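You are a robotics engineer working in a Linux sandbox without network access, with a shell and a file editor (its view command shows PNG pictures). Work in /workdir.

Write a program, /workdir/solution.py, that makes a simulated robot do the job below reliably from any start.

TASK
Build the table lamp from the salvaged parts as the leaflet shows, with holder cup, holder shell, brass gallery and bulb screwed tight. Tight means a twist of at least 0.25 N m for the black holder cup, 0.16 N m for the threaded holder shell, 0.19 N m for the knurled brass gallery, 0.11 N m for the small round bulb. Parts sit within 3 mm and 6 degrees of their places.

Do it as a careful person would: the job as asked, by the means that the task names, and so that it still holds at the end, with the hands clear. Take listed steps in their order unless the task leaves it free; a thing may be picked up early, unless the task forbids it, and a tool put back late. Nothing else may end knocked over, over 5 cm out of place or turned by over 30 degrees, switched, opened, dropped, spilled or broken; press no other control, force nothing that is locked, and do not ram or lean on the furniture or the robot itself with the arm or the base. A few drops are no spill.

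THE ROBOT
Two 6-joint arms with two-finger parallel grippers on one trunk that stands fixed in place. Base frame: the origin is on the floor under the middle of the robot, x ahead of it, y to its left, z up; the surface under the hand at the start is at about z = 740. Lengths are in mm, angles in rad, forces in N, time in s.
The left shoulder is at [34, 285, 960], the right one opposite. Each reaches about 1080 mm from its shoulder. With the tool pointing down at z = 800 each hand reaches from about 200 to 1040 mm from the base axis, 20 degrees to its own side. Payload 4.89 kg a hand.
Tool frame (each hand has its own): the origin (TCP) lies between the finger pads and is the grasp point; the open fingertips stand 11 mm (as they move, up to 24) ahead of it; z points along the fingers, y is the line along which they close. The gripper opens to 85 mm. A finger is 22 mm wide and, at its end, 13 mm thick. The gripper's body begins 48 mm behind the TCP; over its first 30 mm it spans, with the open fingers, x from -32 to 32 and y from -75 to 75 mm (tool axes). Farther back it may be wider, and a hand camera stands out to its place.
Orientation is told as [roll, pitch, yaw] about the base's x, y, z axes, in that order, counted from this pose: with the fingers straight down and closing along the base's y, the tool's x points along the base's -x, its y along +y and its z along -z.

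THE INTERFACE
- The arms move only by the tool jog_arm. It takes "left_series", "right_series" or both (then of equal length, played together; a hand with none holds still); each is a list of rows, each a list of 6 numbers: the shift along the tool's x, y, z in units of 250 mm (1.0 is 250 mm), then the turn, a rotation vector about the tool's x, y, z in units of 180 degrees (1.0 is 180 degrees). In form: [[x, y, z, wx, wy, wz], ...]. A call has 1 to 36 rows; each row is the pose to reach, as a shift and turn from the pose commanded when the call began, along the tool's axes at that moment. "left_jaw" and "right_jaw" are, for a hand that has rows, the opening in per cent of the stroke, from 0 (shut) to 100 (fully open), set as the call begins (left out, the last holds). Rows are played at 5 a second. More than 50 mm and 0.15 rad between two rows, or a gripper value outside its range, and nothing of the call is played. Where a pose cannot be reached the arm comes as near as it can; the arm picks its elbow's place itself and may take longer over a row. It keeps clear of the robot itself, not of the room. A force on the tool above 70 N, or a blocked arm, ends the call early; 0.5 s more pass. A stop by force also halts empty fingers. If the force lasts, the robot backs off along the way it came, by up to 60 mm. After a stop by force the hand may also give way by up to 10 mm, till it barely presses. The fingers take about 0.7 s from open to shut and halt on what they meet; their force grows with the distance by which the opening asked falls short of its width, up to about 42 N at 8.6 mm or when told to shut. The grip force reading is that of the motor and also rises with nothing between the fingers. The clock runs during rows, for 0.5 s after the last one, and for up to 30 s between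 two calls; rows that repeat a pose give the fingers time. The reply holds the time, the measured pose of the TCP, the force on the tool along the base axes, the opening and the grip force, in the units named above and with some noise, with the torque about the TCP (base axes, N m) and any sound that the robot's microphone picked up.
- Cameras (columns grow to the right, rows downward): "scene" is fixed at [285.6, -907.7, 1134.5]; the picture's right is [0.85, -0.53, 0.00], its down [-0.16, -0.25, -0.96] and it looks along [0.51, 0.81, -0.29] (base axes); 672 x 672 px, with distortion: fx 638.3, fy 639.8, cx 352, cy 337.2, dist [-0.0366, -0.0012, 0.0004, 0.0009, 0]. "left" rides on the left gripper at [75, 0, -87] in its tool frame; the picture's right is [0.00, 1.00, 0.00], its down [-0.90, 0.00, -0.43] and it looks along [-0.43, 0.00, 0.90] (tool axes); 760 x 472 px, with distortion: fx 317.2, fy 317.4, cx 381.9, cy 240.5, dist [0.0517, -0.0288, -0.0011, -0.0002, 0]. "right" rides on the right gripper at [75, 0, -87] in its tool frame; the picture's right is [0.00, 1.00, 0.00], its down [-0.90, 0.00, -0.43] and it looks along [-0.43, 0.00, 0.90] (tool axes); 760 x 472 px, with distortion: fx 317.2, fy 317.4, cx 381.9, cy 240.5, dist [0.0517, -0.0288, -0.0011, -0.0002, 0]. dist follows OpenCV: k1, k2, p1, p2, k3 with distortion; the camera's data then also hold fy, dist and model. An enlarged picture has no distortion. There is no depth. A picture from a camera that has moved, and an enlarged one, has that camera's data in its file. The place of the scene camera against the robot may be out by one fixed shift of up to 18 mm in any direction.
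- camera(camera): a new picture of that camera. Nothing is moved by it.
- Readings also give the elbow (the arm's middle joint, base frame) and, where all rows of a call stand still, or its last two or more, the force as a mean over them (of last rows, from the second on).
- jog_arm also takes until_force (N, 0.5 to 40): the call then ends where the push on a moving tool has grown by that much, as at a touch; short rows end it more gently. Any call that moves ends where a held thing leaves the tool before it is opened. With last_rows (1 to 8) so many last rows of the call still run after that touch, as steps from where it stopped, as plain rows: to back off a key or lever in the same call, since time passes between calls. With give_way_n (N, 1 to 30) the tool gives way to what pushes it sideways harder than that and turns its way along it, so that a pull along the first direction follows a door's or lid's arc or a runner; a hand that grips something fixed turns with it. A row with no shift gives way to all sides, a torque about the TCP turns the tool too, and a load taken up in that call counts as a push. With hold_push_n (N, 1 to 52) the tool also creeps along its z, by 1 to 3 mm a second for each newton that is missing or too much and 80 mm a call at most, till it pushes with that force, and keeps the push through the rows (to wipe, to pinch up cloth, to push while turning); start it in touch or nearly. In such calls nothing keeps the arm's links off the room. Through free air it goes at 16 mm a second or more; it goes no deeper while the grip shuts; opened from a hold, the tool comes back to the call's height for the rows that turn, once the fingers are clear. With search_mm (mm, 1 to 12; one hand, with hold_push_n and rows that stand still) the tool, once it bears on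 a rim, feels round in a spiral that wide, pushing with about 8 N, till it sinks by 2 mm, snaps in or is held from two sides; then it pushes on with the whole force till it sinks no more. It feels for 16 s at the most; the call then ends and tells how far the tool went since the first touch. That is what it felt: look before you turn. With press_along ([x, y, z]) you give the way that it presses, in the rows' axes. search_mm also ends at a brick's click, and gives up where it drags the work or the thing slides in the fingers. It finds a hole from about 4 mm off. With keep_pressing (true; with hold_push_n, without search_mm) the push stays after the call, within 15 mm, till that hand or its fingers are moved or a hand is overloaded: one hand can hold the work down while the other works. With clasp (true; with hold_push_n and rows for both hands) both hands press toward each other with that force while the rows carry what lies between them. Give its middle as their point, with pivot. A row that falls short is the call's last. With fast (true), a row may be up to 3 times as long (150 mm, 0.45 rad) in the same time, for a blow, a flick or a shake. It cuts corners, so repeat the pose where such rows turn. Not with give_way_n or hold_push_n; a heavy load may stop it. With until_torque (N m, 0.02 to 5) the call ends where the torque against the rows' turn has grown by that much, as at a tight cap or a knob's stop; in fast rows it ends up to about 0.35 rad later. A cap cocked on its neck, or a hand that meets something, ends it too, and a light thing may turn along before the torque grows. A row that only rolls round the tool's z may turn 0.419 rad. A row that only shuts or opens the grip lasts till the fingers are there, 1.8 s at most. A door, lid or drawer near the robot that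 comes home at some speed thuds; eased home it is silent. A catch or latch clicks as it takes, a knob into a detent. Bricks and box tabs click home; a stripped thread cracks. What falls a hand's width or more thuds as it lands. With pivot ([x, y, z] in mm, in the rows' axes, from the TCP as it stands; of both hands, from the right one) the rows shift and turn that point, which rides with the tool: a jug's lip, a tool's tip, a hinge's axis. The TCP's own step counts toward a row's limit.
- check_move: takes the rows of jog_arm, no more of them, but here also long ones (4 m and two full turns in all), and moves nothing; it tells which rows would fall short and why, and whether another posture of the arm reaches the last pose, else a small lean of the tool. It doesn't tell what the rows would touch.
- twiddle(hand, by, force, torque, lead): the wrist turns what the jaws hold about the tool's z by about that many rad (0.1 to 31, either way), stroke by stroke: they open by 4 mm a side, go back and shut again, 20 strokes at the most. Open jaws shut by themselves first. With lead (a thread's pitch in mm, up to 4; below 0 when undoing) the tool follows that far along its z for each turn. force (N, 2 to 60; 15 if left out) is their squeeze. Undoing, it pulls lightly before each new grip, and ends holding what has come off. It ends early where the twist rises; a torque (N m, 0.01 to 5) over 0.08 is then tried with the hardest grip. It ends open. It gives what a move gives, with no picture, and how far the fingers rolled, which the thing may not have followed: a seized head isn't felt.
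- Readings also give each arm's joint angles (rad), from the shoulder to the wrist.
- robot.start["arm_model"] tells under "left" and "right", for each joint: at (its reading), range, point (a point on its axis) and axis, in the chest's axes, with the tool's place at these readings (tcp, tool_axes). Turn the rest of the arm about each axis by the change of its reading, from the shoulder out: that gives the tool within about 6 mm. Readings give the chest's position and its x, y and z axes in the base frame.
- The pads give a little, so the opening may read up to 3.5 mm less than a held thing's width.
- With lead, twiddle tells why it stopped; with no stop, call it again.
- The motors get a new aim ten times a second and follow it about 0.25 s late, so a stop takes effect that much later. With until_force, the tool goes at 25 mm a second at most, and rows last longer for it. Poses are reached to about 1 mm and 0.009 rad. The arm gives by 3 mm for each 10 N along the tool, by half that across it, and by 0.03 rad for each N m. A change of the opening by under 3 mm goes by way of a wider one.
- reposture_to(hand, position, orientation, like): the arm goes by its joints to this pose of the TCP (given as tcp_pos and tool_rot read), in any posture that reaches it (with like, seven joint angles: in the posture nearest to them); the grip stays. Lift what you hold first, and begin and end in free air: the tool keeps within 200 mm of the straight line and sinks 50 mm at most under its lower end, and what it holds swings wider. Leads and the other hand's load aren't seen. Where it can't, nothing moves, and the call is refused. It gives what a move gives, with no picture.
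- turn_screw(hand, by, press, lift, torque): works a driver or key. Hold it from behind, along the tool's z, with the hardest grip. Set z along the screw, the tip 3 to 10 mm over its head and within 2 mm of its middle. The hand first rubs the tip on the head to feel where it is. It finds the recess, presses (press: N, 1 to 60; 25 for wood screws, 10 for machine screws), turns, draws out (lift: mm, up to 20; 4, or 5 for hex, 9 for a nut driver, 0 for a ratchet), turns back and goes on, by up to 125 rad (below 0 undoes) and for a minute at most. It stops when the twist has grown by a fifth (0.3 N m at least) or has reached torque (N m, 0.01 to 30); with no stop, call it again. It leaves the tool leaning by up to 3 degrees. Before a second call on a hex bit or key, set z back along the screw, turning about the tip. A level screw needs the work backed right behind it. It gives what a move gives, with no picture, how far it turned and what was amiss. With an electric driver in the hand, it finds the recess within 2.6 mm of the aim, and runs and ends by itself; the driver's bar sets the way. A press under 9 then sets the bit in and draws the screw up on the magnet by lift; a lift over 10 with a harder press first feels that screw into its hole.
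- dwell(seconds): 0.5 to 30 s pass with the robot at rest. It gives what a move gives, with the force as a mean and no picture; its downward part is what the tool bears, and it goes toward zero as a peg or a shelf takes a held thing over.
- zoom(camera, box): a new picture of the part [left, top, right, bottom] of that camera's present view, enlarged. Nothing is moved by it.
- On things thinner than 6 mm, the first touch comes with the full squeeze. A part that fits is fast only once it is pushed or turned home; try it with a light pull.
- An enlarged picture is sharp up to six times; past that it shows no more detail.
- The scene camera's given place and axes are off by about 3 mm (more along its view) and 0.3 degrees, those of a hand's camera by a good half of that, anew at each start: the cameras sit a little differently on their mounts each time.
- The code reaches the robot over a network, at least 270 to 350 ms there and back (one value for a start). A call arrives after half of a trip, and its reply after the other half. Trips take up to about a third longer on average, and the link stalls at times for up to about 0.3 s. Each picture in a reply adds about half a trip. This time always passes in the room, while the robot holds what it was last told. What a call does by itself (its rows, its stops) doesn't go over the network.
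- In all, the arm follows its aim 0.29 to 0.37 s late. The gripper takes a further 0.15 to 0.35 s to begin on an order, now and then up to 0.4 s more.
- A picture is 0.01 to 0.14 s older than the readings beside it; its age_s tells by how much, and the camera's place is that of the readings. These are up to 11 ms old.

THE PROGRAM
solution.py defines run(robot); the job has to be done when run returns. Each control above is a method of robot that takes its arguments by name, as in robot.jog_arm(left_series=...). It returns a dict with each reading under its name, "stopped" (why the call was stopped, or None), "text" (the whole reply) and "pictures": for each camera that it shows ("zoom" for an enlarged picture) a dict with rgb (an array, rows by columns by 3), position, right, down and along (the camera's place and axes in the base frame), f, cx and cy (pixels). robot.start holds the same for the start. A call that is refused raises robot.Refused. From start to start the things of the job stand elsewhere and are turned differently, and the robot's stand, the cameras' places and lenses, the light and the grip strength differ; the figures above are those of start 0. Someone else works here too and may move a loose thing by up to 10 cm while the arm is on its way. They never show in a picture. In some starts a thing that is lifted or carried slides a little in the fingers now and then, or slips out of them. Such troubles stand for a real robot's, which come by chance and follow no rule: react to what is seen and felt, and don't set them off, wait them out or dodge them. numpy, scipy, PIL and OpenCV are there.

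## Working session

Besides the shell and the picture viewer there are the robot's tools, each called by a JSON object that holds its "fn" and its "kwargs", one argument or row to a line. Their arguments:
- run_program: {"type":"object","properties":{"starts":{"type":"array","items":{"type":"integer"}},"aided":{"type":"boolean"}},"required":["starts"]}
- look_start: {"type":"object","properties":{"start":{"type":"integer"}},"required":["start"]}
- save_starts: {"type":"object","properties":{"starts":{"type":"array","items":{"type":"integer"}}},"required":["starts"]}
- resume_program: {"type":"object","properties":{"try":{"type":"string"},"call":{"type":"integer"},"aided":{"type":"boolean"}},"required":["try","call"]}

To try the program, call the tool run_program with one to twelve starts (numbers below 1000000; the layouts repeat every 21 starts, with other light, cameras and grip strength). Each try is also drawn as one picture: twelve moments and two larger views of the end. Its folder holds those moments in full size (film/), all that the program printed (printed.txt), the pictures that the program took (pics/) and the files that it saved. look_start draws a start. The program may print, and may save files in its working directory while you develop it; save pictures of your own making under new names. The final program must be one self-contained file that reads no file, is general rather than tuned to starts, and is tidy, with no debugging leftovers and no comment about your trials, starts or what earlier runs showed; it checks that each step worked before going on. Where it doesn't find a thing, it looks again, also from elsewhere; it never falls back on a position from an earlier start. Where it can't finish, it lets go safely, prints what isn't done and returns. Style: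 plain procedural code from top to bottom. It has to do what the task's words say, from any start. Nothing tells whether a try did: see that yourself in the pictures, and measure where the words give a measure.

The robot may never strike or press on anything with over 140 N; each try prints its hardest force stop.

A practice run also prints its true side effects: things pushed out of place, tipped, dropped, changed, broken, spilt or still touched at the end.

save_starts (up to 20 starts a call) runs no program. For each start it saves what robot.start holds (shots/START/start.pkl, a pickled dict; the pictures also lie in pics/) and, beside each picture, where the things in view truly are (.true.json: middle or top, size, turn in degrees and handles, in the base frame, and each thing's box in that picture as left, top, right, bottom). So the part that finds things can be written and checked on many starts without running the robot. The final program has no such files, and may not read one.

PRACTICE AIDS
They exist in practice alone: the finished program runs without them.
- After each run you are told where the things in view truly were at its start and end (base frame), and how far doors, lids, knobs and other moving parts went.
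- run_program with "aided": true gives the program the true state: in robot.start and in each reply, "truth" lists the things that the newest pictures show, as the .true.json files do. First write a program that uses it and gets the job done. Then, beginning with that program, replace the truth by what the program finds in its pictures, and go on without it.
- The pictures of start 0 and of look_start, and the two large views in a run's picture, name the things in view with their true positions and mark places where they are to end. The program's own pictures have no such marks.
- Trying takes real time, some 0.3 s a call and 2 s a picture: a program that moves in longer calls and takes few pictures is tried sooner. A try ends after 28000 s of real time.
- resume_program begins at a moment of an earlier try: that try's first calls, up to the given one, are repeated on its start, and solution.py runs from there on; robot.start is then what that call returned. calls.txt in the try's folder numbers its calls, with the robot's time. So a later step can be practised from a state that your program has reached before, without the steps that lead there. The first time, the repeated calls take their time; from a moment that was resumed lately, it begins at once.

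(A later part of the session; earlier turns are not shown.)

```bash
cd /workdir && cat src/b_vision.py src/c_find.py
```

```text
# ---------------------------------------------------------------- pictures

def fingertip(gap):
    """How far the fingertips stand ahead of the TCP at this opening."""
    return 11 + 0.94 * (np.sqrt(57.2 ** 2 - (gap / 2 - 4.9) ** 2) - 43.1)


def camera_of(view, error=None):
    """Place and axes of a view's camera, corrected for how it sits on its mount."""
    error = mount_error[view["hand"]] if error is None else error
    axes = Rotation.from_rotvec(error[3:]).as_matrix() @ view["axes"]
    return view["place"] + error[:3] @ view["axes"], axes


def project(view, points, error=None):
    """Pixels of points in the base frame; those far outside the lens's field get -1000."""
    place, axes = camera_of(view, error)
    x, y, depth = np.moveaxis((points - place) @ axes.T, -1, 0)
    x, y = x / np.maximum(depth, 1), y / np.maximum(depth, 1)
    k1, k2, p1, p2, k3 = view["dist"]
    r2 = np.minimum(x * x + y * y, 3.0)
    gain = 1 + k1 * r2 + k2 * r2 ** 2 + k3 * r2 ** 3
    bent = np.stack([x * gain + 2 * p1 * x * y + p2 * (r2 + 2 * x * x),
                     y * gain + p1 * (r2 + 2 * y * y) + 2 * p2 * x * y], -1)
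    return np.where((r2 < 3.0)[..., None], bent * view["f"] + view["centre"], -1000.0)


def sample(image, pixels):
    pixels = np.asarray(pixels, np.float32)
    return cv2.remap(image, pixels[..., 0], pixels[..., 1], cv2.INTER_LINEAR, borderValue=0)


def colours(view, pixels):
    return sample(view["rgb"], pixels).astype(np.float32) / 64


def tints(view, pixels):
    """Brightness, red over green and green over blue, all as logarithms."""
    return np.log(colours(view, pixels) + 8) @ np.array([[1 / 3, 1, 0], [1 / 3, -1, 1], [1 / 3, 0, -1]], np.float32)


def in_sight(view, pixels):
    return sample(view["open"], pixels) == 255


def unblocked_pixels(view, tcp, axes, gap):
    """255 where the picture shows the room, 0 where it shows the hand's own gripper."""
    mask = np.full(view["rgb"].shape[:2], 255, np.uint8)
    tip = fingertip(gap)
    boxes = [((-60, 19), (-45, 45), (-80, -52))]
    for side in (-1, 1):
        boxes.append(((-12, 11), side * (gap / 2 + np.array([-0.7, 12])), (tip - 40, tip - 1)))
        boxes.append(((-16, 14), side * (gap / 2 + np.array([-2, 24])), (tip - 62, tip - 38)))
        boxes.append(((-18, 20), side * np.array([gap / 4 + 6, gap / 4 + 52]), (-62, tip - 53)))
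    place, camera_axes = camera_of(view)
    for box in boxes:
        corners = (tcp + np.array(np.meshgrid(*box)).reshape(3, -1).T @ axes.T - place) @ camera_axes.T
        pixels = corners[:, :2] / np.maximum(corners[:, 2:], 4) * view["f"] + view["centre"]
        cv2.fillConvexPoly(mask, cv2.convexHull(pixels.astype(np.int32)), 0)
    return mask


def make_view(hand, picture, tcp, axes, gap):
    """A picture, slightly smoothed, with its camera."""
    rgb = cv2.GaussianBlur(picture["rgb"].astype(np.uint16) * 64, (0, 0), 0.6)
    view = dict(hand=hand, rgb=rgb, place=np.array(picture["position"], float),
                axes=np.array([picture["right"], picture["down"], picture["along"]], float),
                f=np.array([picture["f"], picture.get("fy", picture["f"])]),
                centre=np.array([picture["cx"], picture["cy"]]) - 0.5, dist=picture.get("dist", np.zeros(5)))
    view["open"] = unblocked_pixels(view, tcp, axes, gap)
    return view


def ramp(value, low, high):
    return np.clip((value - low) / (high - low), 0, 1)


def likeness(colour, view, pixels):
    """How much these pixels look like a colour, from 0 to 1, judged against the table's tint."""
    light, red, yellow = np.moveaxis(tints(view, pixels) - table_tint[view["hand"]], -1, 0)
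    if colour == "brass":
        return ramp(yellow, .10, .26) * ramp(red - .45 * yellow, .07, .02)
    if colour == "oak":
        return ramp(red, .05, .17) * ramp(yellow, .03, .10) * ramp(red - .45 * yellow, 0, .03)
    if colour == "brown":
        return ramp(red, .02, .12) * ramp(yellow - .5 * red, .03, -.03) * ramp(light, -.1, -.3)
    if colour == "green":
        return ramp(red, -.06, -.2)
    if colour in ("white", "porcelain"):
        white = ramp(yellow + .1 * light, -.025, -.065) * ramp(light, -.4, -.2) * ramp(red, -.16, -.11)
        contacts = ramp(yellow + .3 * light, .05, .1) * ramp(yellow, .4, .3) * ramp(red - .45 * yellow, .05, .02)
        return white if colour == "white" else np.maximum(white, 0.6 * contacts)
    if colour == "dark":
        grey = ramp(light, -.25, -.6) * ramp(yellow, -.03, -.08)
        return np.maximum(grey, ramp(light, -.15, -1.2)) * ramp(abs(red + .06), .18, .12)
    if colour == "cream":
        return ramp(yellow, .02, .055) * ramp(yellow, .22, .16) * ramp(abs(red), .06, .04) * ramp(light, -.3, -.2)
    return ramp(abs(yellow), .06, .04) * ramp(abs(red), .045, .03) * ramp(abs(light + .1), .55, .45)


# ---------------------------------------------------------------- fitting outlines to pictures

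ROUND = np.radians(np.arange(0, 360, 5))
NORMALS = np.stack([np.cos(ROUND), np.sin(ROUND)], 1)
SURFACES = {name: np.array([(r * c, r * s, z) for r, z in part["outline"] for c, s in NORMALS])
            for name, part in PARTS.items()}


def placed(points, spot):
    """A part's points in the base frame. A spot is its bottom's middle; a rotation vector (degrees) may follow."""
    return spot[:3] + (Rotation.from_rotvec(spot[3:], degrees=True).apply(points) if len(spot) > 3 else points)


def edges(name, view, spot, reach):
    """Looks for the part's edge within reach (mm) of where its outline would be with its bottom at spot.

    For each direction in the picture it gives the outermost point of the part, the edge's pixel,
    whether that place can be seen, and how far the edge is to be trusted.
    """
    points = SURFACES[name]
    pixels = project(view, placed(points, spot))
    outer = (pixels @ NORMALS.T).argmax(0)
    place, axes = camera_of(view)
    pixel_size = max((placed(points.mean(0), spot) - place) @ axes[2], 1) / view["f"][0]
    step = max(0.1, pixel_size / 4)
    span, count = int(max(2.0, 2.5 * pixel_size) / step), int(reach / step) + 1
    offsets = np.arange(-count - span, count + span + 1) * step / pixel_size
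    lines = pixels[outer, None] + NORMALS[:, None] * offsets[:, None]
    sums = ndimage.convolve1d(np.cumsum(likeness(PARTS[name]["colour"], view, lines), 1), [.5, .5, 0], 1)
    fall = (2 * sums[:, span:-span] - sums[:, :-2 * span] - sums[:, 2 * span:]) / span
    change = ndimage.gaussian_filter1d(colours(view, lines) @ CONTRAST, 2.0, 1, order=1)
    clear = ndimage.minimum_filter1d(in_sight(view, lines), span + 1, 1)[:, span:-span]
    best = (ramp(fall, 0, 0.7) ** 2 * clear * np.linalg.norm(change, axis=2)[:, span:-span]).argmax(1)
    seen = clear[:, count] & (pixels.min() > -999)
    return dict(points=points[outer], pixels=pixels[outer] + NORMALS * offsets[best + span, None], size=pixel_size,
                seen=seen, trust=seen * ramp((fall * clear)[np.arange(len(best)), best], 0.1, 0.3))


def misfit(view, spot, edge, error=None):
    """Distances (mm) from the outline at spot to the edge that was found."""
    return ((project(view, placed(edge["points"], spot), error) - edge["pixels"]) * NORMALS).sum(1) * edge["size"]


def solve_robustly(off, slope, trust, reach, stiffness, stretch):
    """The change of the unknowns that best cancels off, outliers aside, against springs on each unknown."""
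    change = np.zeros(slope.shape[1])
    for scale in np.geomspace(reach, reach / 4, 6):
        weighted = slope.T * trust / (1 + ((off + slope @ change) / scale) ** 2)
        change = -np.linalg.solve(weighted @ slope + np.diag(stiffness), weighted @ off + stiffness * stretch)
    return change


def fit_outline(name, views, guess, reach=8.0, springs=(0.05, 0.05, 1e6)):
    """Moves the part from guess, against a spring on each of its values, till its outline lies on its edges.

    Gives its spot and the share of the outline that fits.
    """
    spot = np.array(guess, float)
    for reach in np.geomspace(reach, 2.0, 4):
        found = [(view, edges(name, view, spot, reach)) for view in views]
        off, *moved = [np.concatenate([misfit(view, spot + way, edge) for view, edge in found])
                       for way in (0, *np.eye(len(spot)))]
        slope, trust = (moved - off).T, np.concatenate([edge["trust"] for _, edge in found])
        change = solve_robustly(off, slope, trust, reach, np.array(springs), spot - guess)
        spot += change
    seen = sum(edge["seen"].sum() for _, edge in found)
    return spot, (trust / (1 + ((off + slope @ change) / 1.2) ** 4)).sum() / max(seen, 40)


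def axis_of(spot):
    return placed(UP, spot) - spot[:3]


def under_middle(name, spot):
    """The point of the table under the part's middle."""
    return np.r_[placed(UP * height(name) / 2, spot)[:2], TABLE]


def marked(name, view, spot):
    """How well the view shows the part's mark, if it has one."""
    if "mark" not in PARTS[name]:
        return 0.0
    colour, size, level = PARTS[name]["mark"]
    pixels = project(view, placed(np.c_[size * NORMALS, np.full(len(NORMALS), level)], spot))[None]
    return (likeness(colour, view, pixels) * in_sight(view, pixels)).mean()


def filled(name, view, spot):
    """How much more the view has the part's colour inside its outline than around it."""
    pixels = project(view, placed(SURFACES[name], spot))
    middle = pixels.mean(0)
    rim = NORMALS / (NORMALS @ NORMALS.T / ((pixels - middle) @ NORMALS.T + 0.1).max(0)).max(1, keepdims=True)
    rings = middle + np.multiply.outer([0.6, 0.87, 1.13, 1.4], rim)
    like = likeness(PARTS[name]["colour"], view, rings) * in_sight(view, rings)
    return like[:2].mean() - like[2:].mean()


def solid(name):
    """The part's surface and the middle of its bottom, which the bulb's outline leaves out."""
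    return np.vstack([np.zeros(3), SURFACES[name]])


def fit_posture(name, views, near):
    """Fits the part upright, upside down and lying every way round. Gives the best spot and how well it fits."""
    lying = PARTS[name]["lying"] * NORMALS if "lying" in PARTS[name] else 90 * NORMALS[::3]
    fits = []
    for rank, turn in enumerate([(0, 0), (180, 0), *lying]):
        guess = np.r_[0, 0, 0, turn, 0]
        guess[:3] = np.r_[near[:2] - under_middle(name, guess)[:2], TABLE - placed(solid(name), guess)[:, 2].min()]
        stiffness = 1e3 if rank < 2 or "lying" in PARTS[name] else 0.05
        spot, share = fit_outline(name, views, guess, 10, (0.05, 0.05, 0.5) + (stiffness,) * 3)
        mark, fill = np.mean([(marked(name, view, spot), filled(name, view, spot)) for view in views], 0)
        afloat = min(0.1 * abs(placed(solid(name), spot)[:, 2].min() - TABLE), 0.3)
        if name not in SAME_BOTH_WAYS or axis_of(spot)[2] > -0.5:
            fits.append((share + fill + mark - afloat + 0.05 * (rank == 0), spot, (share + fill) / 2))
    return max(fits, key=lambda fit: fit[0])[1:]


def calibrate_cameras(views, found):
    """Finds how each hand's camera sits on its mount, so that all views agree on where things stand."""
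    for reach in (9.0, 6.0, 3.0, 2.0, 2.0):
        offs, slopes, trusts = [], [], []
        for view in views:
            error, first = mount_error[view["hand"]], 6 * list(HANDS).index(view["hand"])
            for k, (name, spot) in enumerate(found.items()):
                edge = edges(name, view, spot, reach)
                if edge["trust"].sum() < 25:
                    continue
                off = misfit(view, spot, edge)
                slope = np.zeros((len(off), 12 + 2 * len(found)))
                for axis, way in enumerate(np.diag(MOUNT_SPREAD)):
                    slope[:, first + axis] = misfit(view, spot, edge, error + way) - off
                for axis, way in enumerate(np.eye(3)[:2]):
                    slope[:, 12 + 2 * k + axis] = misfit(view, spot + way, edge) - off
                offs.append(off), slopes.append(slope), trusts.append(edge["trust"])
        stretch = np.concatenate([mount_error[hand] / MOUNT_SPREAD for hand in HANDS] + [np.zeros(2 * len(found))])
        stiffness = np.r_[np.full(12, 1.0), np.full(2 * len(found), 0.05)]
        change = solve_robustly(np.concatenate(offs), np.vstack(slopes), np.concatenate(trusts), reach, stiffness, stretch)
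        for hand, part in zip(HANDS, change[:12].reshape(2, 6)):
            mount_error[hand] = mount_error[hand] + part * MOUNT_SPREAD
        for name, shift in zip(found, change[12:].reshape(-1, 2)):
            found[name] = found[name] + np.r_[shift, 0]


# ---------------------------------------------------------------- finding things on the table

CELL = 4.0
GRID = np.stack(np.meshgrid(np.arange(400, 1300, CELL), np.arange(-760, 680, CELL), indexing="ij"), -1)
table_room = np.zeros(GRID.shape[:2])   # each cell's distance from the table's edge and the clutter


def seen_from_above(colour, views, level):
    """Likeness to a colour of each grid cell at this height, per view; nan where a view doesn't show it."""
    points = np.dstack([GRID, np.full(GRID.shape[:2], TABLE + level)])
    layers = []
    for view in views:
        pixels = project(view, points)
        steep = np.linalg.norm(GRID - view["place"][:2], axis=2) < 1.35 * (view["place"][2] - TABLE)
        layers.append(np.where(steep & in_sight(view, pixels), likeness(colour, view, pixels), np.nan))
    return np.array(layers, np.float32)


def table_top(views):
    """The grid cells that are seen to be bare table, and all cells of the table top that are in view."""
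    layers = seen_from_above("table", views, 0)
    bare = ndimage.binary_opening(np.nan_to_num(layers).max(0) > 0.6, iterations=2)
    labels, _ = ndimage.label(bare)
    cells = np.argwhere(bare & (labels == np.bincount(labels[bare], minlength=1).argmax()))
    top = np.zeros(bare.shape, np.uint8)
    if len(cells):
        cv2.fillConvexPoly(top, cv2.convexHull(cells[:, ::-1].astype(np.int32)), 1)
    return bare, (top > 0) & np.isfinite(layers).any(0)


def ring_mean(image, inner, outer):
    steps = np.arange(-np.ceil(outer / CELL), np.ceil(outer / CELL) + 1) * CELL
    distance = np.hypot(*np.meshgrid(steps, steps))
    kernel = ((distance >= inner) & (distance <= outer)).astype(np.float32)
    return cv2.filter2D(image.astype(np.float32), -1, kernel / kernel.sum())


def footprint(name):
    return extent(name) if name in doubtful else radius(name)


def candidates(name, views, bare, top):
    """Places where the part may be, as (score, name, spot)."""
    part, size, room, fallen = PARTS[name], radius(name), footprint(name), name in doubtful
    upright = max(z for r, z in part["outline"] if r > size - 0.6), 0.6 * size, size - 1, size + 4
    lying = size, 0, (size + room) / 2, room + 2
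    blob = np.zeros(bare.shape)
    for level, inner, outer, beyond in [upright] + [lying] * fallen:
        layers = seen_from_above(part["colour"], views, level)
        mean = np.nansum(layers, 0) / np.maximum(np.isfinite(layers).sum(0), 1)
        blob = np.maximum(blob, ring_mean(mean, inner, outer) - ring_mean(mean, beyond, beyond + 8))
    around = ring_mean(bare, room + 12, room + 35) / np.maximum(ring_mean(top, room + 12, room + 35), 0.3)
    alone = ramp(around + 0.25 * fallen, 0.45, 0.75) * ndimage.binary_erosion(top, iterations=3)
    alone *= ramp(abs(GRID[..., 1]), 720, 570) * ramp(GRID[..., 0], 1250, 1150)
    blob *= alone
    peaks = np.argwhere((blob == ndimage.maximum_filter(blob, 9)) & (blob > 0.1))
    found = []
    for cell in sorted(map(tuple, peaks), key=lambda cell: -blob[cell])[:10]:
        showing = [view for view, layer in zip(views, layers) if np.isfinite(layer[cell])]
        if showing:
            spot, share = fit_outline(name, showing, np.r_[GRID[cell], TABLE])
            if fallen and share < 0.7:
                showing.sort(key=lambda view: np.linalg.norm(view["place"][:2] - GRID[cell]))
                spot, share = fit_posture(name, showing[:3], GRID[cell])
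                spot, share = under_middle(name, spot), 0.9 * share
            witnesses = min(len(showing) + 1.5, len(views) + 1.5, 4) / min(len(views) + 1.5, 4)
            misses = sum(np.linalg.norm(spot - other) < 15 for other in ruled_out[name])
            found.append((share * min(1.0, 0.6 + blob[cell]) * alone[cell] * witnesses * 0.7 ** misses, name, spot))
    return found


def find_parts(names, views, taken=(), least=0.3):
    """Spots of those of the named parts that the views show, away from the spots that are taken."""
    table, found = table_top(views), {}
    for score, name, spot in sorted((c for name in names for c in candidates(name, views, *table)), key=lambda c: -c[0]):
        free = all(np.linalg.norm(spot[:2] - other[:2]) > 30 for other in [*taken, *found.values()])
        if name not in found and free and score > least:
            found[name] = spot
    return found
```

```bash
cd /workdir && cat dev/instr.py dev/e12.py; ls runs | tail -20; ls runs/019_start133
```

```text
# ======== development instrumentation ========
import pickle as _pk, time as _time, traceback as _tb
np.set_printoptions(precision=1, suppress=True, linewidth=250)
_NAMES={'cast iron lamp base':'base','brass foot cup':'foot cup','turned oak barrel':'barrel','brown reel insulator':'reel','white porcelain disc':'disc','green glazed ball':'ball','brass neck sleeve':'sleeve','black holder cup':'holder cup','porcelain holder insert':'insert','threaded holder shell':'shell','knurled brass gallery':'gallery','small round bulb':'bulb','cream glass shade':'shade'}
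_T={}; _LOG=open('log.txt','w'); _depth=[0]; _n=[0]; _pics=[]; _ctx=[]
def _log(*a): print('%6.1f'%reading.get('time_s',0),' '*_depth[0],*a,file=_LOG,flush=True)
def _tspot(t):
    c=np.array(t['centre'][:2]+[t['foot_top_z'][0]],float)
    if 'base' in t['name']: a=np.radians(t['yaw']+90); c[:2]-=2*np.array([np.cos(a),np.sin(a)])
    return c
def _truth(r):
    for t in r.get('truth',[]):
        n=_NAMES.get(t['name'],t['name']); new=dict(t,spot=_tspot(t)); old=_T.get(n); _T[n]=new
        if old is not None and (np.linalg.norm(old['spot']-new['spot'])>1.5 or abs(old['tilt']-new['tilt'])>1 or (n=='base' and abs(old['yaw']-new['yaw'])>2)):
            rel=''
            for h in HANDS:
                if np.linalg.norm(tool_of(h)[0]-new['centre'])<70 and gap_of(h)<80: rel=' inhand %s'%((np.array(new['centre'])-tool_of(h)[0])@tool_of(h)[1])
            _log('      T',n,new['spot'],'tilt',new['tilt'],'yaw',new['yaw'],rel)
class _R:
    def __init__(s,r): s.r=r; s.start=r.start; s.Refused=r.Refused
    def __getattr__(s,k):
        f=getattr(s.r,k)
        def call(**a):
            r=f(**a); _n[0]+=1
            if k in('camera','zoom'):
                h=a['camera']; p=r['pictures']['zoom' if k=='zoom' else h]; _log('    #%d'%_n[0],k,h,'pic',len(_pics)); _truth(r)
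                if h in HANDS: _pics.append(dict({x:y for x,y in p.items() if x!='rgb'},png=cv2.imencode('.jpg',p['rgb'],[1,97,cv2.IMWRITE_JPEG_SAMPLING_FACTOR,0x111111])[1].tobytes(),hand=h,pose=tool_of(h),gap=gap_of(h),T={n:(t['spot'],t['tilt']) for n,t in _T.items()},ctx=list(_ctx),spots=dict(spots),built=list(built),load=dict(load),time=reading['time_s']))
            elif 'time_s' in r:
                reading.update((x,y) for x,y in r.items() if x!='pictures')
                h=a.get('hand') or ('left' if 'left_series' in a else 'right')
                o=' '.join('%s=%s'%(x[:11],round(y,2)) for x,y in a.items() if isinstance(y,(int,float)))
                snd=' '.join(str(y) for x,y in r.items() if 'sound' in x or 'hear' in x or 'since' in x)
                _log('    #%d'%_n[0],h[0],len(a.get(h+'_series',[])),o,pose_of(h),'F',np.array(r[h+'_force']),'Tz',r[h+'_torque'][2],'gap',gap_of(h),(r['stopped'] or '')[-60:],snd); _truth(r)
            return r
        return call
def _short(x):
    if isinstance(x,dict): return '{..}' if 'rgb' in x else '{'+', '.join('%s %s'%(k,_short(v)) for k,v in x.items())+'}'
    if isinstance(x,(list,tuple)): return '('+', '.join(_short(v) for v in x)+')'
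    return '%.2f'%x if isinstance(x,float) else str(x)
def _wrap(name):
    f=globals()[name]
    def g(*a,**k):
        if name=='fit_posture' and _ctx[-1][0]=='find_parts':
            return f(*a,**k)
        _log('>',name,_short(a)[:150],_short(k)[:60] if k else '',_short(load) if name in('put_on','lower_onto_lamp') else ''); _depth[0]+=1; _ctx.append((name,)+tuple(x for x in a if isinstance(x,str)))
        try: r=f(*a,**k)
        except Exception as e:
            if not hasattr(e,'logged'): e.logged=1; _log('EXC',repr(e),'' if isinstance(e,RuntimeError) else _tb.format_exc())
            raise
        finally: _depth[0]-=1; _ctx.pop()
        if r is not None: _log('<',name,_short(r)[:500])
        return r
    globals()[name]=g
for _f in 'survey pick_up put_on measure_load lower_onto_lamp screw_tight still_there fetch let_go find_parts set_down shift plan_shift make_way seen_on_lamp make_safe stand_up fit_posture plan_righting close_on'.split():
    if _f in globals(): _wrap(_f)
_fit=fit_outline
def fit_outline(name,views,spot,*a,**k):
    r=_fit(name,views,spot,*a,**k)
    if not (_ctx and _ctx[-1][0] in('find_parts','fit_posture')): _log('    fit',name,r[0],'moved',r[0]-spot,'share %.2f'%r[1],'ERR %s'%(r[0]-_T[name]['spot']) if name in _T else '')
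    return r
_run=run
def run(r):
    t=_time.time()
    try:
        note(r.start); _truth(r.start); _run(_R(r))
    except BaseException as e:
        _log(_tb.format_exc()); print('EXC',repr(e)[:200])
    _pk.dump(dict(pics=_pics,mount=mount_error,tint=table_tint,clutter=clutter),open('dbg.pkl','wb'))
    import resource; print('MB',resource.getrusage(0).ru_maxrss//1024,'built',len(built),'sim %.0f real %.0f'%(reading['time_s'],_time.time()-t))


# ======== experiment: lay every part on its side, then look at it ========
def _topple(name, lean):
    plans=[(*plan_pick(h,name,spots[name],t),h) for h in HANDS for t in (62,55,50)]
    plans=[p for p in plans if p[0]>-np.inf]
    if not plans: _log('no pick',name); return False
    _,grip,hand=max(plans,key=lambda p:p[0]+p[1][4])
    if not pick_up(hand,name,grip): return False
    tilt=max(load['tilt']-lean,-45); doubt(name)
    axes = tool_axes(np.array([0, 0, 0, 0, tilt])); points = load_points() @ axes.T
    foot = np.r_[points.mean(0)[:2], points[:, 2].min()] @ axes
    for spot in free_spots(name,load_spot()):
        score, pose = plan_pick(hand, name, spot, tilt, foot)
        if score > -np.inf:
            ok=np.array([clearance(hand,q[None],opening(name),posts())[0] for q in holding_pose(foot,spot,TURNS,tilt)])
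            pose=holding_pose(foot,spot,np.random.choice(TURNS[ok>min(8,ok.max()-1)]),tilt); break
    go(hand, shifted(pose_of(hand), UP * 15), step=8)
    travel(hand, shifted(pose, UP * 15), low=True)
    go(hand, shifted(unwound(hand,pose), -UP * 8), step=3, until_force=6)
    spots[name]=spot; let_go(hand,name,TABLE+60); _log('LAID',name,'heading',pose[3]+180,'lean',grip[4]-tilt)
    return True
_job=_run
def _exp(r):
    global robot
    robot=r; note(r.start); need(*PARTS); np.random.seed(int(spots['base'][0]))
    for name in ('holder cup','insert','shell','bulb','shade'):
        try:
            if name in spots and name not in doubtful: _topple(name,{'bulb':70,'foot cup':110,'gallery':np.random.choice([90,110])}.get(name,90))
        except Exception as e:
            _log('EXC',_tb.format_exc()); make_safe()
    for name in ('holder cup','insert','shell','bulb','shade'):
        if name in ('shell','bulb','shade'): spots.pop(name,None)
    def up(name):
        need(name)
        if name in doubtful: stand_up(name)
        return name not in doubtful
    for name in ('holder cup','insert','shell','bulb','shade'):
        t=reading['time_s']
        try: ok=keep_at(up,name)
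        except LookupError as e: ok=repr(e); make_safe()
        print(name,ok,'%.0f s'%(reading['time_s']-t),'tilt',_T[name]['tilt'])
    park()
_run=_exp
016_start113
017_start111
018_start120
018_start121
018_start122
018_start123
018_start124
018_start125
018_start126
018_start127
018_start128
018_start129
018_start130
018_start131
019_start132
019_start133
019_start134
019_start135
019_start136
019_start137
calls.txt
dbg.pkl
film.png
log.txt
printed.txt
solution.py
```

```bash
cd /workdir && grep -nE '^ *[0-9.]+ +(>|<|EXC|LAID| +T bulb)' runs/019_start133/log.txt | grep -n -iE 'bulb|EXC' | cut -c1-230 | sed -n 1,140p
```

```text
2:29:  59.2   > find_parts ((base, foot cup, barrel, reel, disc, ball, sleeve, holder cup, insert, shell, gallery, bulb, shade), ({..}, {..}, {..}, {..}, {..}, {..}, {..}, {..}, {least 0.20} 
3:30:  59.2   < find_parts {holder cup [ 793.6 -307.6  740. ], barrel [ 704.4 -226.8  740. ], gallery [ 790.6 -176.4  740. ], insert [ 862.3 -228.   740. ], shell [734.5 363.8 740. ], sleeve [729.1 -42.8 740. ], ball [1026.4  -67.
4:31:  59.2   > find_parts ((base, foot cup, barrel, reel, disc, ball, sleeve, holder cup, insert, shell, gallery, bulb, shade), ({..}, {..}, {..}, {..}, {..}, {..}, {..}, {..}, {least 0.30} 
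5:32:  59.2   < find_parts {reel [891.6 434.2 740. ], bulb [926.7 258.2 740. ], barrel [ 704.4 -227.3  740. ], holder cup [ 793.4 -307.7  740. ], shell [735.1 362.8 740. ], foot cup [748.7 243.9 740. ], gallery [ 790.5 -176.9  740
6:33:  59.2   > find_parts ((base, foot cup, barrel, reel, disc, ball, sleeve, holder cup, insert, shell, gallery, bulb, shade), ({..}, {..}, {..}, {..}, {..}, {..}, {..}, {..},  
7:34:  59.2   < find_parts {reel [891.6 434.2 740. ], bulb [926.7 258.2 740. ], barrel [ 704.4 -227.3  740. ], holder cup [ 793.4 -307.7  740. ], shell [735.1 362.7 740. ], foot cup [748.7 243.9 740. ], gallery [ 790.5 -176.9  740
38:138: 191.8  > pick_up (left, bulb, [926.7 272.2 790.9  90.   62. ])  
39:143: 205.0   > still_there (bulb, {..})  
41:148: 206.9   > still_there (bulb, {..})  
43:151: 206.9   > close_on (left, bulb, [926.7 271.8 790.9  90.   62. ], [926.7 257.7 740. ])  
46:160: 218.0        T bulb [927. 258. 756.] tilt 0 yaw -118.0  inhand [-7.   0.3 19.4]
47:162: 222.2        T bulb [903. 268. 731.] tilt 71 yaw -89.0  inhand [-6.5 -0.  18.9]
48:164: 224.9        T bulb [905. 270. 722.] tilt 79 yaw -101.0  inhand [-7.7 -0.2 16.9]
49:165: 224.9  > let_go (left, bulb, 800.00)  
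50:167: 226.5         T bulb [902. 265. 725.] tilt 79 yaw -79.0  inhand [-7.6  5.5 17.9]
51:169: 228.0  LAID bulb heading 330.0 lean 70.0
70:235: 315.2    EXC RuntimeError('the right arm was stopped on its way: None') 
73:243: 318.4    EXC RuntimeError('the right arm was stopped on its way: stopped in row 3 (right hand): the force on the tool passed its limit at 80 N (the readings are from after the stop); the commanded pose is now the measured 
76:251: 322.0    EXC RuntimeError('the holder cup slipped out of the fingers') 
79:290: 400.4   > find_parts ((base, foot cup, barrel, reel, disc, ball, sleeve, holder cup, insert, shell, gallery, bulb, shade), ({..}, {..}, {..}, {..}, {..}, {..}, {..}, {..},  
80:291: 400.4   < find_parts {reel [891.4 434.2 740. ], barrel [ 704.4 -227.3  740. ], sleeve [729.4 -43.1 740. ], foot cup [748.6 243.8 740. ], disc [1024.6   24.   740. ], base [854.1  95.4 740. ], gallery [ 790.5 -177.   740. ]
86:302: 441.2   EXC LookupError("can't get at the fallen holder cup") Traceback (most recent call last):
112:413: 602.8  > stand_up (bulb)  
113:418: 611.4   > fit_posture (bulb, ({..}, {..}), [900.  264.6 740. ])  
115:420: 611.4   > plan_righting (bulb, [869.4 282.4 753.1  39.5  68.4  -0. ], 79.00)  
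117:426: 632.1   > close_on (left, bulb, [907.1 260.6 776.9 150.   -5. ], [869.4 282.4 753.1], 79.00)  
120:434: 641.8          T bulb [901. 265. 739.] tilt 78 yaw -81.0  inhand [-5.7 -1.1 18.6]
121:436: 645.6          T bulb [1039.  464.  750.] tilt 9 yaw -63.0  inhand [-5.7 -1.1 19.3]
122:438: 648.2          T bulb [1040.  462.  736.] tilt 9 yaw -63.0  inhand [-5.7 -1.2 18.6]
123:439: 648.2    > let_go (left, bulb, 812.41)  
124:441: 649.8           T bulb [1048.  434.  726.] tilt 78 yaw -30.0  inhand [-9.1 10.4 50. ]
125:444: 652.7  > stand_up (bulb)  
126:450: 663.6   > fit_posture (bulb, ({..}, {..}), [1040.  460.  740.])  
129:479: 726.9   > find_parts ((base, foot cup, barrel, reel, disc, ball, sleeve, holder cup, insert, shell, gallery, bulb, shade), ({..}, {..}, {..}, {..}, {..}, {..}, {..}, {..},  
130:480: 726.9   < find_parts {reel [891.5 434.2 740. ], barrel [ 704.5 -227.3  740. ], foot cup [748.8 243.9 740. ], base [854.3  95.4 740. ], disc [1024.7   24.1  740. ], gallery [ 790.6 -177.   740. ], sleeve [729.7 -43.1 740. 
131:481: 726.9  > stand_up (bulb)  
132:486: 767.7   > fit_posture (bulb, ({..}), [1046.6  434.6  740. ])  
134:488: 767.7   > plan_righting (bulb, [1037.9  469.1  753.7   76.3   20.4    0. ], 79.00)  
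136:493: 778.7   > close_on (left, bulb, [1043.3  437.9  773.   120.    45. ], [1037.9  469.1  753.7], 79.00)  
139:500: 787.0          T bulb [1049.  435.  739.] tilt 78 yaw -28.0  inhand [-7.4 -3.3 14.2]
140:502: 789.2          T bulb [1032.  474.  731.] tilt 60 yaw -34.0  inhand [-7.3 -3.3 13.9]
141:504: 791.1          T bulb [1033.  474.  728.] tilt 68 yaw -30.0  inhand [-6.2 -2.9 12.8]
142:505: 791.1    > let_go (left, bulb, 812.41)  
143:507: 792.7           T bulb [1036.  479.  729.] tilt 78 yaw -71.0  inhand [-14.   -9.3  15.1]
144:510: 795.6  > stand_up (bulb)  
145:516: 806.4   > fit_posture (bulb, ({..}, {..}), [1040.  460.  740.])  
147:518: 806.4   > plan_righting (bulb, [1021.   511.5  753.2   71.6   33.4    0. ], 79.00)  
149:524: 821.4   > close_on (left, bulb, [1033.8  482.   773.4  120.    40. ], [1021.   511.5  753.2], 79.00)  
152:530: 828.6          T bulb [1036.  478.  744.] tilt 78 yaw -67.0  inhand [-6.7 -0.3 13.6]
153:532: 830.8          T bulb [1032.  473.  738.] tilt 53 yaw -53.0  inhand [-6.3 -1.  13.6]
154:534: 833.5          T bulb [1031.  474.  729.] tilt 78 yaw -59.0  inhand [-2.4 -1.1  8.9]
155:535: 833.5    > let_go (left, bulb, 812.41)  
156:537: 835.1           T bulb [1028.  472.  727.] tilt 78 yaw -21.0  inhand [-1.5  2.2  8.3]
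157:540: 838.2  > stand_up (bulb)  
158:546: 849.2   > fit_posture (bulb, ({..}, {..}), [1040.  460.  740.])  
160:548: 849.2   > plan_righting (bulb, [1010.9  503.7  753.5   68.4   39.5   -0. ], 79.00)  
162:553: 862.5   > close_on (left, bulb, [1027.5  475.   774.6  120.    35. ], [1010.9  503.7  753.5], 79.00)  
165:562: 873.2          T bulb [1028.  473.  742.] tilt 79 yaw -24.0  inhand [-6.8  1.7 14.9]
166:564: 875.6          T bulb [1030.  469.  736.] tilt 48 yaw -39.0  inhand [-6.8  1.9 15.3]
167:566: 877.6          T bulb [1029.  471.  732.] tilt 60 yaw -36.0  inhand [-5.6  2.  11.9]
168:567: 877.6    > let_go (left, bulb, 812.41)  
169:569: 879.2           T bulb [1025.  464.  721.] tilt 79 yaw 25.0  inhand [-16.3   9.5  20. ]
170:572: 882.4  > stand_up (bulb)  
171:578: 893.3   > fit_posture (bulb, ({..}, {..}), [1040.  460.  740.])  
173:580: 893.3   > plan_righting (bulb, [1004.7  493.6  753.1   64.7   45.3   -0. ], 79.00)  
175:586: 909.7   > close_on (left, bulb, [1024.4  465.5  775.   125.    30. ], [1004.7  493.6  753.1], 79.00)  
178:596: 921.4          T bulb [1024.  463.  736.] tilt 79 yaw 23.0  inhand [-7.1  1.6 15. ]
179:598: 924.1          T bulb [1031.  469.  734.] tilt 44 yaw -6.0  inhand [-7.4  1.7 15.2]
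180:600: 926.3          T bulb [1031.  469.  723.] tilt 46 yaw -5.0  inhand [-7.1  1.6 14.2]
181:601: 926.3    > let_go (left, bulb, 812.41)  
182:603: 927.8           T bulb [1034.  460.  721.] tilt 78 yaw 33.0  inhand [-13.1   5.6  27.3]
183:606: 930.8  > stand_up (bulb)  
184:612: 941.7   > fit_posture (bulb, ({..}, {..}), [1040.  460.  740.])  
186:614: 941.7   > plan_righting (bulb, [1011.   487.8  753.4   60.5   50.8   -0. ], 79.00)  
188:620: 957.9   > close_on (left, bulb, [1033.   461.5  775.2  130.    30. ], [1011.   487.8  753.4], 79.00)  
191:629: 968.3          T bulb [1033.  461.  737.] tilt 78 yaw 31.0  inhand [-7.3  0.8 14.8]
192:631: 970.7          T bulb [1031.  468.  731.] tilt 43 yaw 4.0  inhand [-6.6  0.8 15. ]
193:633: 973.0          T bulb [1030.  469.  724.] tilt 50 yaw 8.0  inhand [-5.8  1.  12.5]
194:634: 973.0    > let_go (left, bulb, 812.41)  
195:636: 974.6           T bulb [1032.  465.  721.] tilt 78 yaw 33.0  inhand [-15.8   1.9  22. ]
196:639: 977.5  > stand_up (bulb)  
197:645: 988.4   > fit_posture (bulb, ({..}, {..}), [1040.  460.  740.])  
199:647: 988.4   > plan_righting (bulb, [1009.4  492.6  753.4   60.5   50.8    0. ], 79.00)  
201:653:1002.2   > close_on (left, bulb, [1031.5  466.3  775.2  130.    30. ], [1009.4  492.6  753.4], 79.00)  
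204:662:1012.7          T bulb [1032.  466.  736.] tilt 78 yaw 32.0  inhand [-6.6  1.1 15.7]
205:664:1015.3          T bulb [1030.  468.  732.] tilt 43 yaw 6.0  inhand [-7.3  1.5 15.5]
206:666:1017.4          T bulb [1031.  468.  725.] tilt 51 yaw 11.0  inhand [-5.8  1.9 13.9]
207:667:1017.4    > let_go (left, bulb, 812.41)  
208:669:1019.0           T bulb [1036.  462.  721.] tilt 78 yaw 34.0  inhand [-14.1   1.9  26.5]
209:672:1021.9  > stand_up (bulb)  
210:678:1032.8   > fit_posture (bulb, ({..}, {..}), [1040.  460.  740.])  
212:680:1032.8   > plan_righting (bulb, [1013.3  490.6  753.2   60.5   50.8    0. ], 79.00)  
214:685:1046.6   > close_on (left, bulb, [1035.4  464.3  775.   130.    30. ], [1013.3  490.6  753.2], 79.00)  
217:693:1055.8          T bulb [1035.  463.  734.] tilt 79 yaw 33.0  inhand [-6.7  1.1 15. ]
218:695:1058.2          T bulb [1032.  467.  732.] tilt 44 yaw 7.0  inhand [-7.4  2.1 15.6]
219:697:1060.3          T bulb [1032.  468.  724.] tilt 50 yaw 11.0  inhand [-6.5  1.9 13.9]
220:698:1060.3    > let_go (left, bulb, 812.41)  
221:700:1062.1           T bulb [1034.  465.  721.] tilt 78 yaw 35.0  inhand [-16.1   2.1  22.3]
222:703:1065.0  > stand_up (bulb)  
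223:709:1076.0   > fit_posture (bulb, ({..}, {..}), [1040.  460.  740.])  
225:711:1076.0   > plan_righting (bulb, [1011.7  493.7  753.3   60.5   50.8    0. ], 79.00)  
227:717:1090.0   > close_on (left, bulb, [1033.8  467.4  775.1  130.    30. ], [1011.7  493.7  753.3], 79.00)  
230:724:1098.4          T bulb [1034.  465.  734.] tilt 78 yaw 34.0  inhand [-7.3  1.7 15.9]
231:726:1101.2          T bulb [1030.  468.  734.] tilt 43 yaw 5.0  inhand [-7.1  1.7 16. ]
232:728:1103.4          T bulb [1031.  469.  724.] tilt 51 yaw 10.0  inhand [-6.2  1.9 13.9]
233:729:1103.4    > let_go (left, bulb, 812.41)  
234:731:1105.2           T bulb [1034.  470.  722.] tilt 78 yaw 30.0  inhand [-16.2  -1.3  21.5]
235:734:1108.2  > stand_up (bulb)  
236:740:1119.1   > fit_posture (bulb, ({..}, {..}), [1040.  460.  740.])  
238:742:1119.1   > plan_righting (bulb, [1009.4  496.3  752.8   55.9   55.9    0. ], 79.00)  
240:748:1133.2   > close_on (left, bulb, [1034.5  471.2  775.3  135.    25. ], [1009.4  496.3  752.8], 79.00)  
243:756:1142.8          T bulb [1035.  470.  737.] tilt 78 yaw 30.0  inhand [-5.7  1.6 15. ]
244:758:1145.4          T bulb [1033.  468.  735.] tilt 38 yaw -13.0  inhand [-5.5  1.4 14.9]
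245:760:1147.7          T bulb [1031.  467.  725.] tilt 40 yaw -12.0  inhand [-6.2  1.9 14.4]
246:761:1147.7    > let_go (left, bulb, 812.41)  
247:763:1149.3           T bulb [1038.  456.  721.] tilt 78 yaw 28.0  inhand [-11.8   3.6  31.1]
248:766:1152.4  > stand_up (bulb)  
249:772:1163.3   > fit_posture (bulb, ({..}, {..}), [1040.  460.  740.])  
251:774:1163.3   > plan_righting (bulb, [1014.8  484.2  753.3   60.5   50.8   -0. ], 79.00)  
253:780:1180.0   > close_on (left, bulb, [1036.8  457.9  775.1  130.    30. ], [1014.8  484.2  753.3], 79.00)  
256:791:1192.9          T bulb [1037.  455.  734.] tilt 79 yaw 28.0  inhand [-7.1  0.7 15.2]
257:793:1195.5          T bulb [1032.  470.  734.] tilt 44 yaw -4.0  inhand [-7.1  1.3 15.2]
258:795:1197.8          T bulb [1031.  469.  723.] tilt 46 yaw -3.0  inhand [-7.1  1.  14.2]
259:796:1197.8    > let_go (left, bulb, 812.41)  
260:798:1199.4           T bulb [1036.  462.  721.] tilt 78 yaw 27.0  inhand [-13.7   1.7  26.8]
261:801:1202.3  > stand_up (bulb)  
262:807:1213.4   > fit_posture (bulb, ({..}, {..}), [1040.  460.  740.])  
264:809:1213.4   > plan_righting (bulb, [1013.3  489.8  753.4   60.5   50.8    0. ], 79.00)  
266:815:1231.0   > close_on (left, bulb, [1035.4  463.5  775.2  130.    30. ], [1013.3  489.8  753.4], 79.00)  
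269:823:1240.2          T bulb [1037.  463.  736.] tilt 79 yaw 27.0  inhand [-8.1  0.2 15.9]
270:825:1242.9          T bulb [1032.  469.  731.] tilt 44 yaw -4.0  inhand [-8.6 -0.1 16. ]
271:827:1245.0          T bulb [1032.  469.  723.] tilt 45 yaw -3.0  inhand [-8.2  0.4 15.5]
272:828:1245.0    > let_go (left, bulb, 812.41)  
273:830:1246.7           T bulb [1037.  464.  721.] tilt 78 yaw 26.0  inhand [-15.1  -0.1  26.6]
274:833:1249.6  > stand_up (bulb)  
275:839:1260.5   > fit_posture (bulb, ({..}, {..}), [1040.  460.  740.])  
277:841:1260.5   > plan_righting (bulb, [1014.1  491.6  753.4   60.5   50.8    0. ], 79.00)  
279:846:1273.0   > close_on (left, bulb, [1036.2  465.3  775.3  130.    30. ], [1014.1  491.6  753.4], 79.00)  
282:854:1282.6          T bulb [1036.  463.  735.] tilt 79 yaw 27.0  inhand [-6.8  0.7 14.4]
283:856:1285.0          T bulb [1031.  468.  732.] tilt 44 yaw -4.0  inhand [-6.9  1.  15.2]
```

```bash
cd /workdir && grep -nE '^ *[0-9.]+ +(>|<|EXC|LAID| +T (holder|shade))' runs/019_start132/log.txt | grep -iE 'holder|shade|EXC|plan_right' | cut -c1-200 | sed -n 1,120p
```

```text
29:  57.7   > find_parts ((base, foot cup, barrel, reel, disc, ball, sleeve, holder cup, insert, shell, gallery, bulb, shade), ({..}, {..}, {..}, {..}, {..}, {..}, {..}, {..}, {least 0.20} 
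30:  57.7   < find_parts {gallery [ 888.4 -373.   740. ], holder cup [ 758.4 -195.7  740. ], barrel [ 709.8 -372.6  740. ], base [728.4 -24.4 740. ], shade [ 852.4 -242.1  740. ], disc [ 662.2 -189.1 
31:  57.7   > find_parts ((base, foot cup, barrel, reel, disc, ball, sleeve, holder cup, insert, shell, gallery, bulb, shade), ({..}, {..}, {..}, {..}, {..}, {..}, {..}, {..}, {least 0.30} 
32:  57.7   < find_parts {shell [805.9 157.4 740. ], holder cup [ 758.  -196.1  740. ], gallery [ 888.5 -372.9  740. ], foot cup [693.7 335.1 740. ], barrel [ 709.9 -373.2  740. ], sleeve [916.2 -91.8
33:  57.7   > find_parts ((base, foot cup, barrel, reel, disc, ball, sleeve, holder cup, insert, shell, gallery, bulb, shade), ({..}, {..}, {..}, {..}, {..}, {..}, {..}, {..},  
34:  57.7   < find_parts {shell [805.9 157.4 740. ], holder cup [ 758.  -196.1  740. ], gallery [ 888.5 -372.9  740. ], foot cup [693.7 335.1 740. ], barrel [ 709.9 -373.2  740. ], sleeve [916.3 -91.8
35:  57.7  > pick_up (right, holder cup, [ 750.7 -208.6  765.2 -120.    62. ])  
38:  91.8   > still_there (holder cup, {..})  
43:  93.9   > still_there (holder cup, {..})  
48:  96.6   > close_on (right, holder cup, [ 750.4 -209.7  765.2 -120.    62. ], [ 757.6 -197.1  740. ])  
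57: 106.0        T holder cup [ 757. -197.  755.] tilt 0 yaw 78.0  inhand [-3.  -0.5 19.4]
59: 110.3        T holder cup [ 759. -198.  748.] tilt 90 yaw -170.0  inhand [-2.1  0.  19. ]
61: 112.7        T holder cup [ 760. -199.  734.] tilt 90 yaw -170.0  inhand [-2.4  0.3 18.9]
62: 112.7  > let_go (right, holder cup, 800.00)  
64: 114.2         T holder cup [ 765. -199.  732.] tilt 90 yaw -170.0  inhand [-2.7  5.8 19.2]
66: 115.5         T holder cup [ 774. -197.  733.] tilt 90 yaw -170.0  inhand [19.6 14.2 63.2]
67: 115.5  LAID holder cup heading 100.0 lean 90.0
174: 228.1  > pick_up (right, shade, [ 854.2 -254.2  806.8  -80.    62. ])  
178: 235.6   > still_there (shade, {..})  
183: 237.5   > still_there (shade, {..})  
186: 237.5   > close_on (right, shade, [ 854.5 -255.1  806.8  -80.    62. ], [ 852.4 -243.5  740. ])  
195: 247.8        T shade [ 852. -243.  755.] tilt 0 yaw 94.0  inhand [-17.6   0.   24.3]
197: 252.3        T shade [ 859. -239.  750.] tilt 90 yaw 74.0  inhand [-17.7   0.1  24.6]
199: 254.6        T shade [ 862. -239.  737.] tilt 90 yaw 71.0  inhand [-17.6   0.6  24.7]
200: 254.6  > let_go (right, shade, 800.00)  
202: 256.7         T shade [ 863. -235.  739.] tilt 90 yaw -110.0  inhand [-17.2   4.7  24.5]
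204: 258.0         T shade [ 866. -227.  732.] tilt 90 yaw -110.0  inhand [ 0.1 13.7 64. ]
205: 258.0  LAID shade heading 160.0 lean 90.0
206: 258.0  > stand_up (holder cup)  
216: 281.0   > fit_posture (holder cup, ({..}, {..}, {..}), [ 760. -200.  740.])  
218: 281.0   > plan_righting (holder cup, [ 776.7 -212.   760.3  -87.2  -19.5   -3.6], 89.35)  
219: 281.0   < plan_righting (10.32, right, [ 773.1 -192.5  776.6  -79.7  -10. ])
224: 297.9   > close_on (right, holder cup, [ 773.1 -192.5  776.6  -79.7  -10. ], [ 776.7 -212.   760.3], 89.35)  
231: 305.4          T holder cup [ 773. -196.  747.] tilt 90 yaw -170.0  inhand [-1.6 -0.1 16.6]
233: 309.0          T shade [ 863. -241.  728.] tilt 90 yaw 75.0 
234: 309.0          T holder cup [ 825. -161.  757.] tilt 16 yaw 158.0  inhand [-2.4  0.2 16.7]
236: 310.0          T holder cup [ 825. -161.  759.] tilt 16 yaw 158.0  inhand [-2.3  0.2 16.4]
237: 310.0    > let_go (right, holder cup, 769.00)  
239: 312.0           T holder cup [ 847. -189.  735.] tilt 90 yaw 152.0  inhand [-34.3  16.7  -2.5]
241: 313.5           T shade [ 866. -248.  728.] tilt 90 yaw 76.0  inhand [-50.6  25.5 -19.5]
243: 314.6  > stand_up (holder cup)  
256: 347.1   > fit_posture (holder cup, ({..}, {..}, {..}), [ 820. -160.  740.])  
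287: 411.8   > find_parts ((base, foot cup, barrel, reel, disc, ball, sleeve, holder cup, insert, shell, gallery, bulb, shade), ({..}, {..}, {..}, {..}, {..}, {..}, {..}, {..},  
288: 411.8   < find_parts {gallery [ 888.4 -372.9  740. ], foot cup [693.6 335.2 740. ], barrel [ 709.9 -373.2  740. ], reel [706.3 221.1 740. ], sleeve [916.1 -92.  740. ], ball [994.7 -60.1 740. ], 
289: 411.8  > stand_up (holder cup)  
296: 455.4   > fit_posture (holder cup, ({..}, {..}, {..}), [ 847.6 -188.1  740. ])  
298: 455.4   > plan_righting (holder cup, [ 854.4 -176.   759.7   78.2  -43.7    1.1], 89.61)  
299: 455.4   < plan_righting (-inf, left, [ 838.3 -199.3  771.4   46.5  -45. ])
300: 455.4   EXC LookupError("can't get at the fallen holder cup") Traceback (most recent call last):
322: 478.6   > plan_righting (insert, [ 709.8 -473.7  754.7   61.3   66.5    3.2], 90.44)  
323: 478.6   < plan_righting (36.56, right, [ 737.1 -497.2  768.7  139.3  -35. ])
369: 560.2   > plan_righting (shell, [813.8 146.9 764.  -42.7 -86.2 -18.6], 95.59)  
370: 560.2   < plan_righting (31.13, left, [785.6 169.6 774.6 -38.7 -35. ])
412: 627.4   > plan_righting (bulb, [909.1  19.2 751.6 -27.  -74.2  -0. ], 79.00)  
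413: 627.4   < plan_righting (21.82, left, [863.1  35.9 774.  -20.  -25. ])
450: 692.2  > stand_up (shade)  
461: 727.6   > fit_posture (shade, ({..}, {..}, {..}), [ 867.4 -247.4  740. ])  
463: 727.6   > plan_righting (shade, [ 904.  -257.6  768.5  -33.9  -83.3   12. ], 89.77)  
464: 727.6   < plan_righting (-inf, left, [ 837.7 -237.9  778.2  -29.5  -45. ])
465: 727.6   EXC LookupError("can't get at the fallen shade") Traceback (most recent call last):
```

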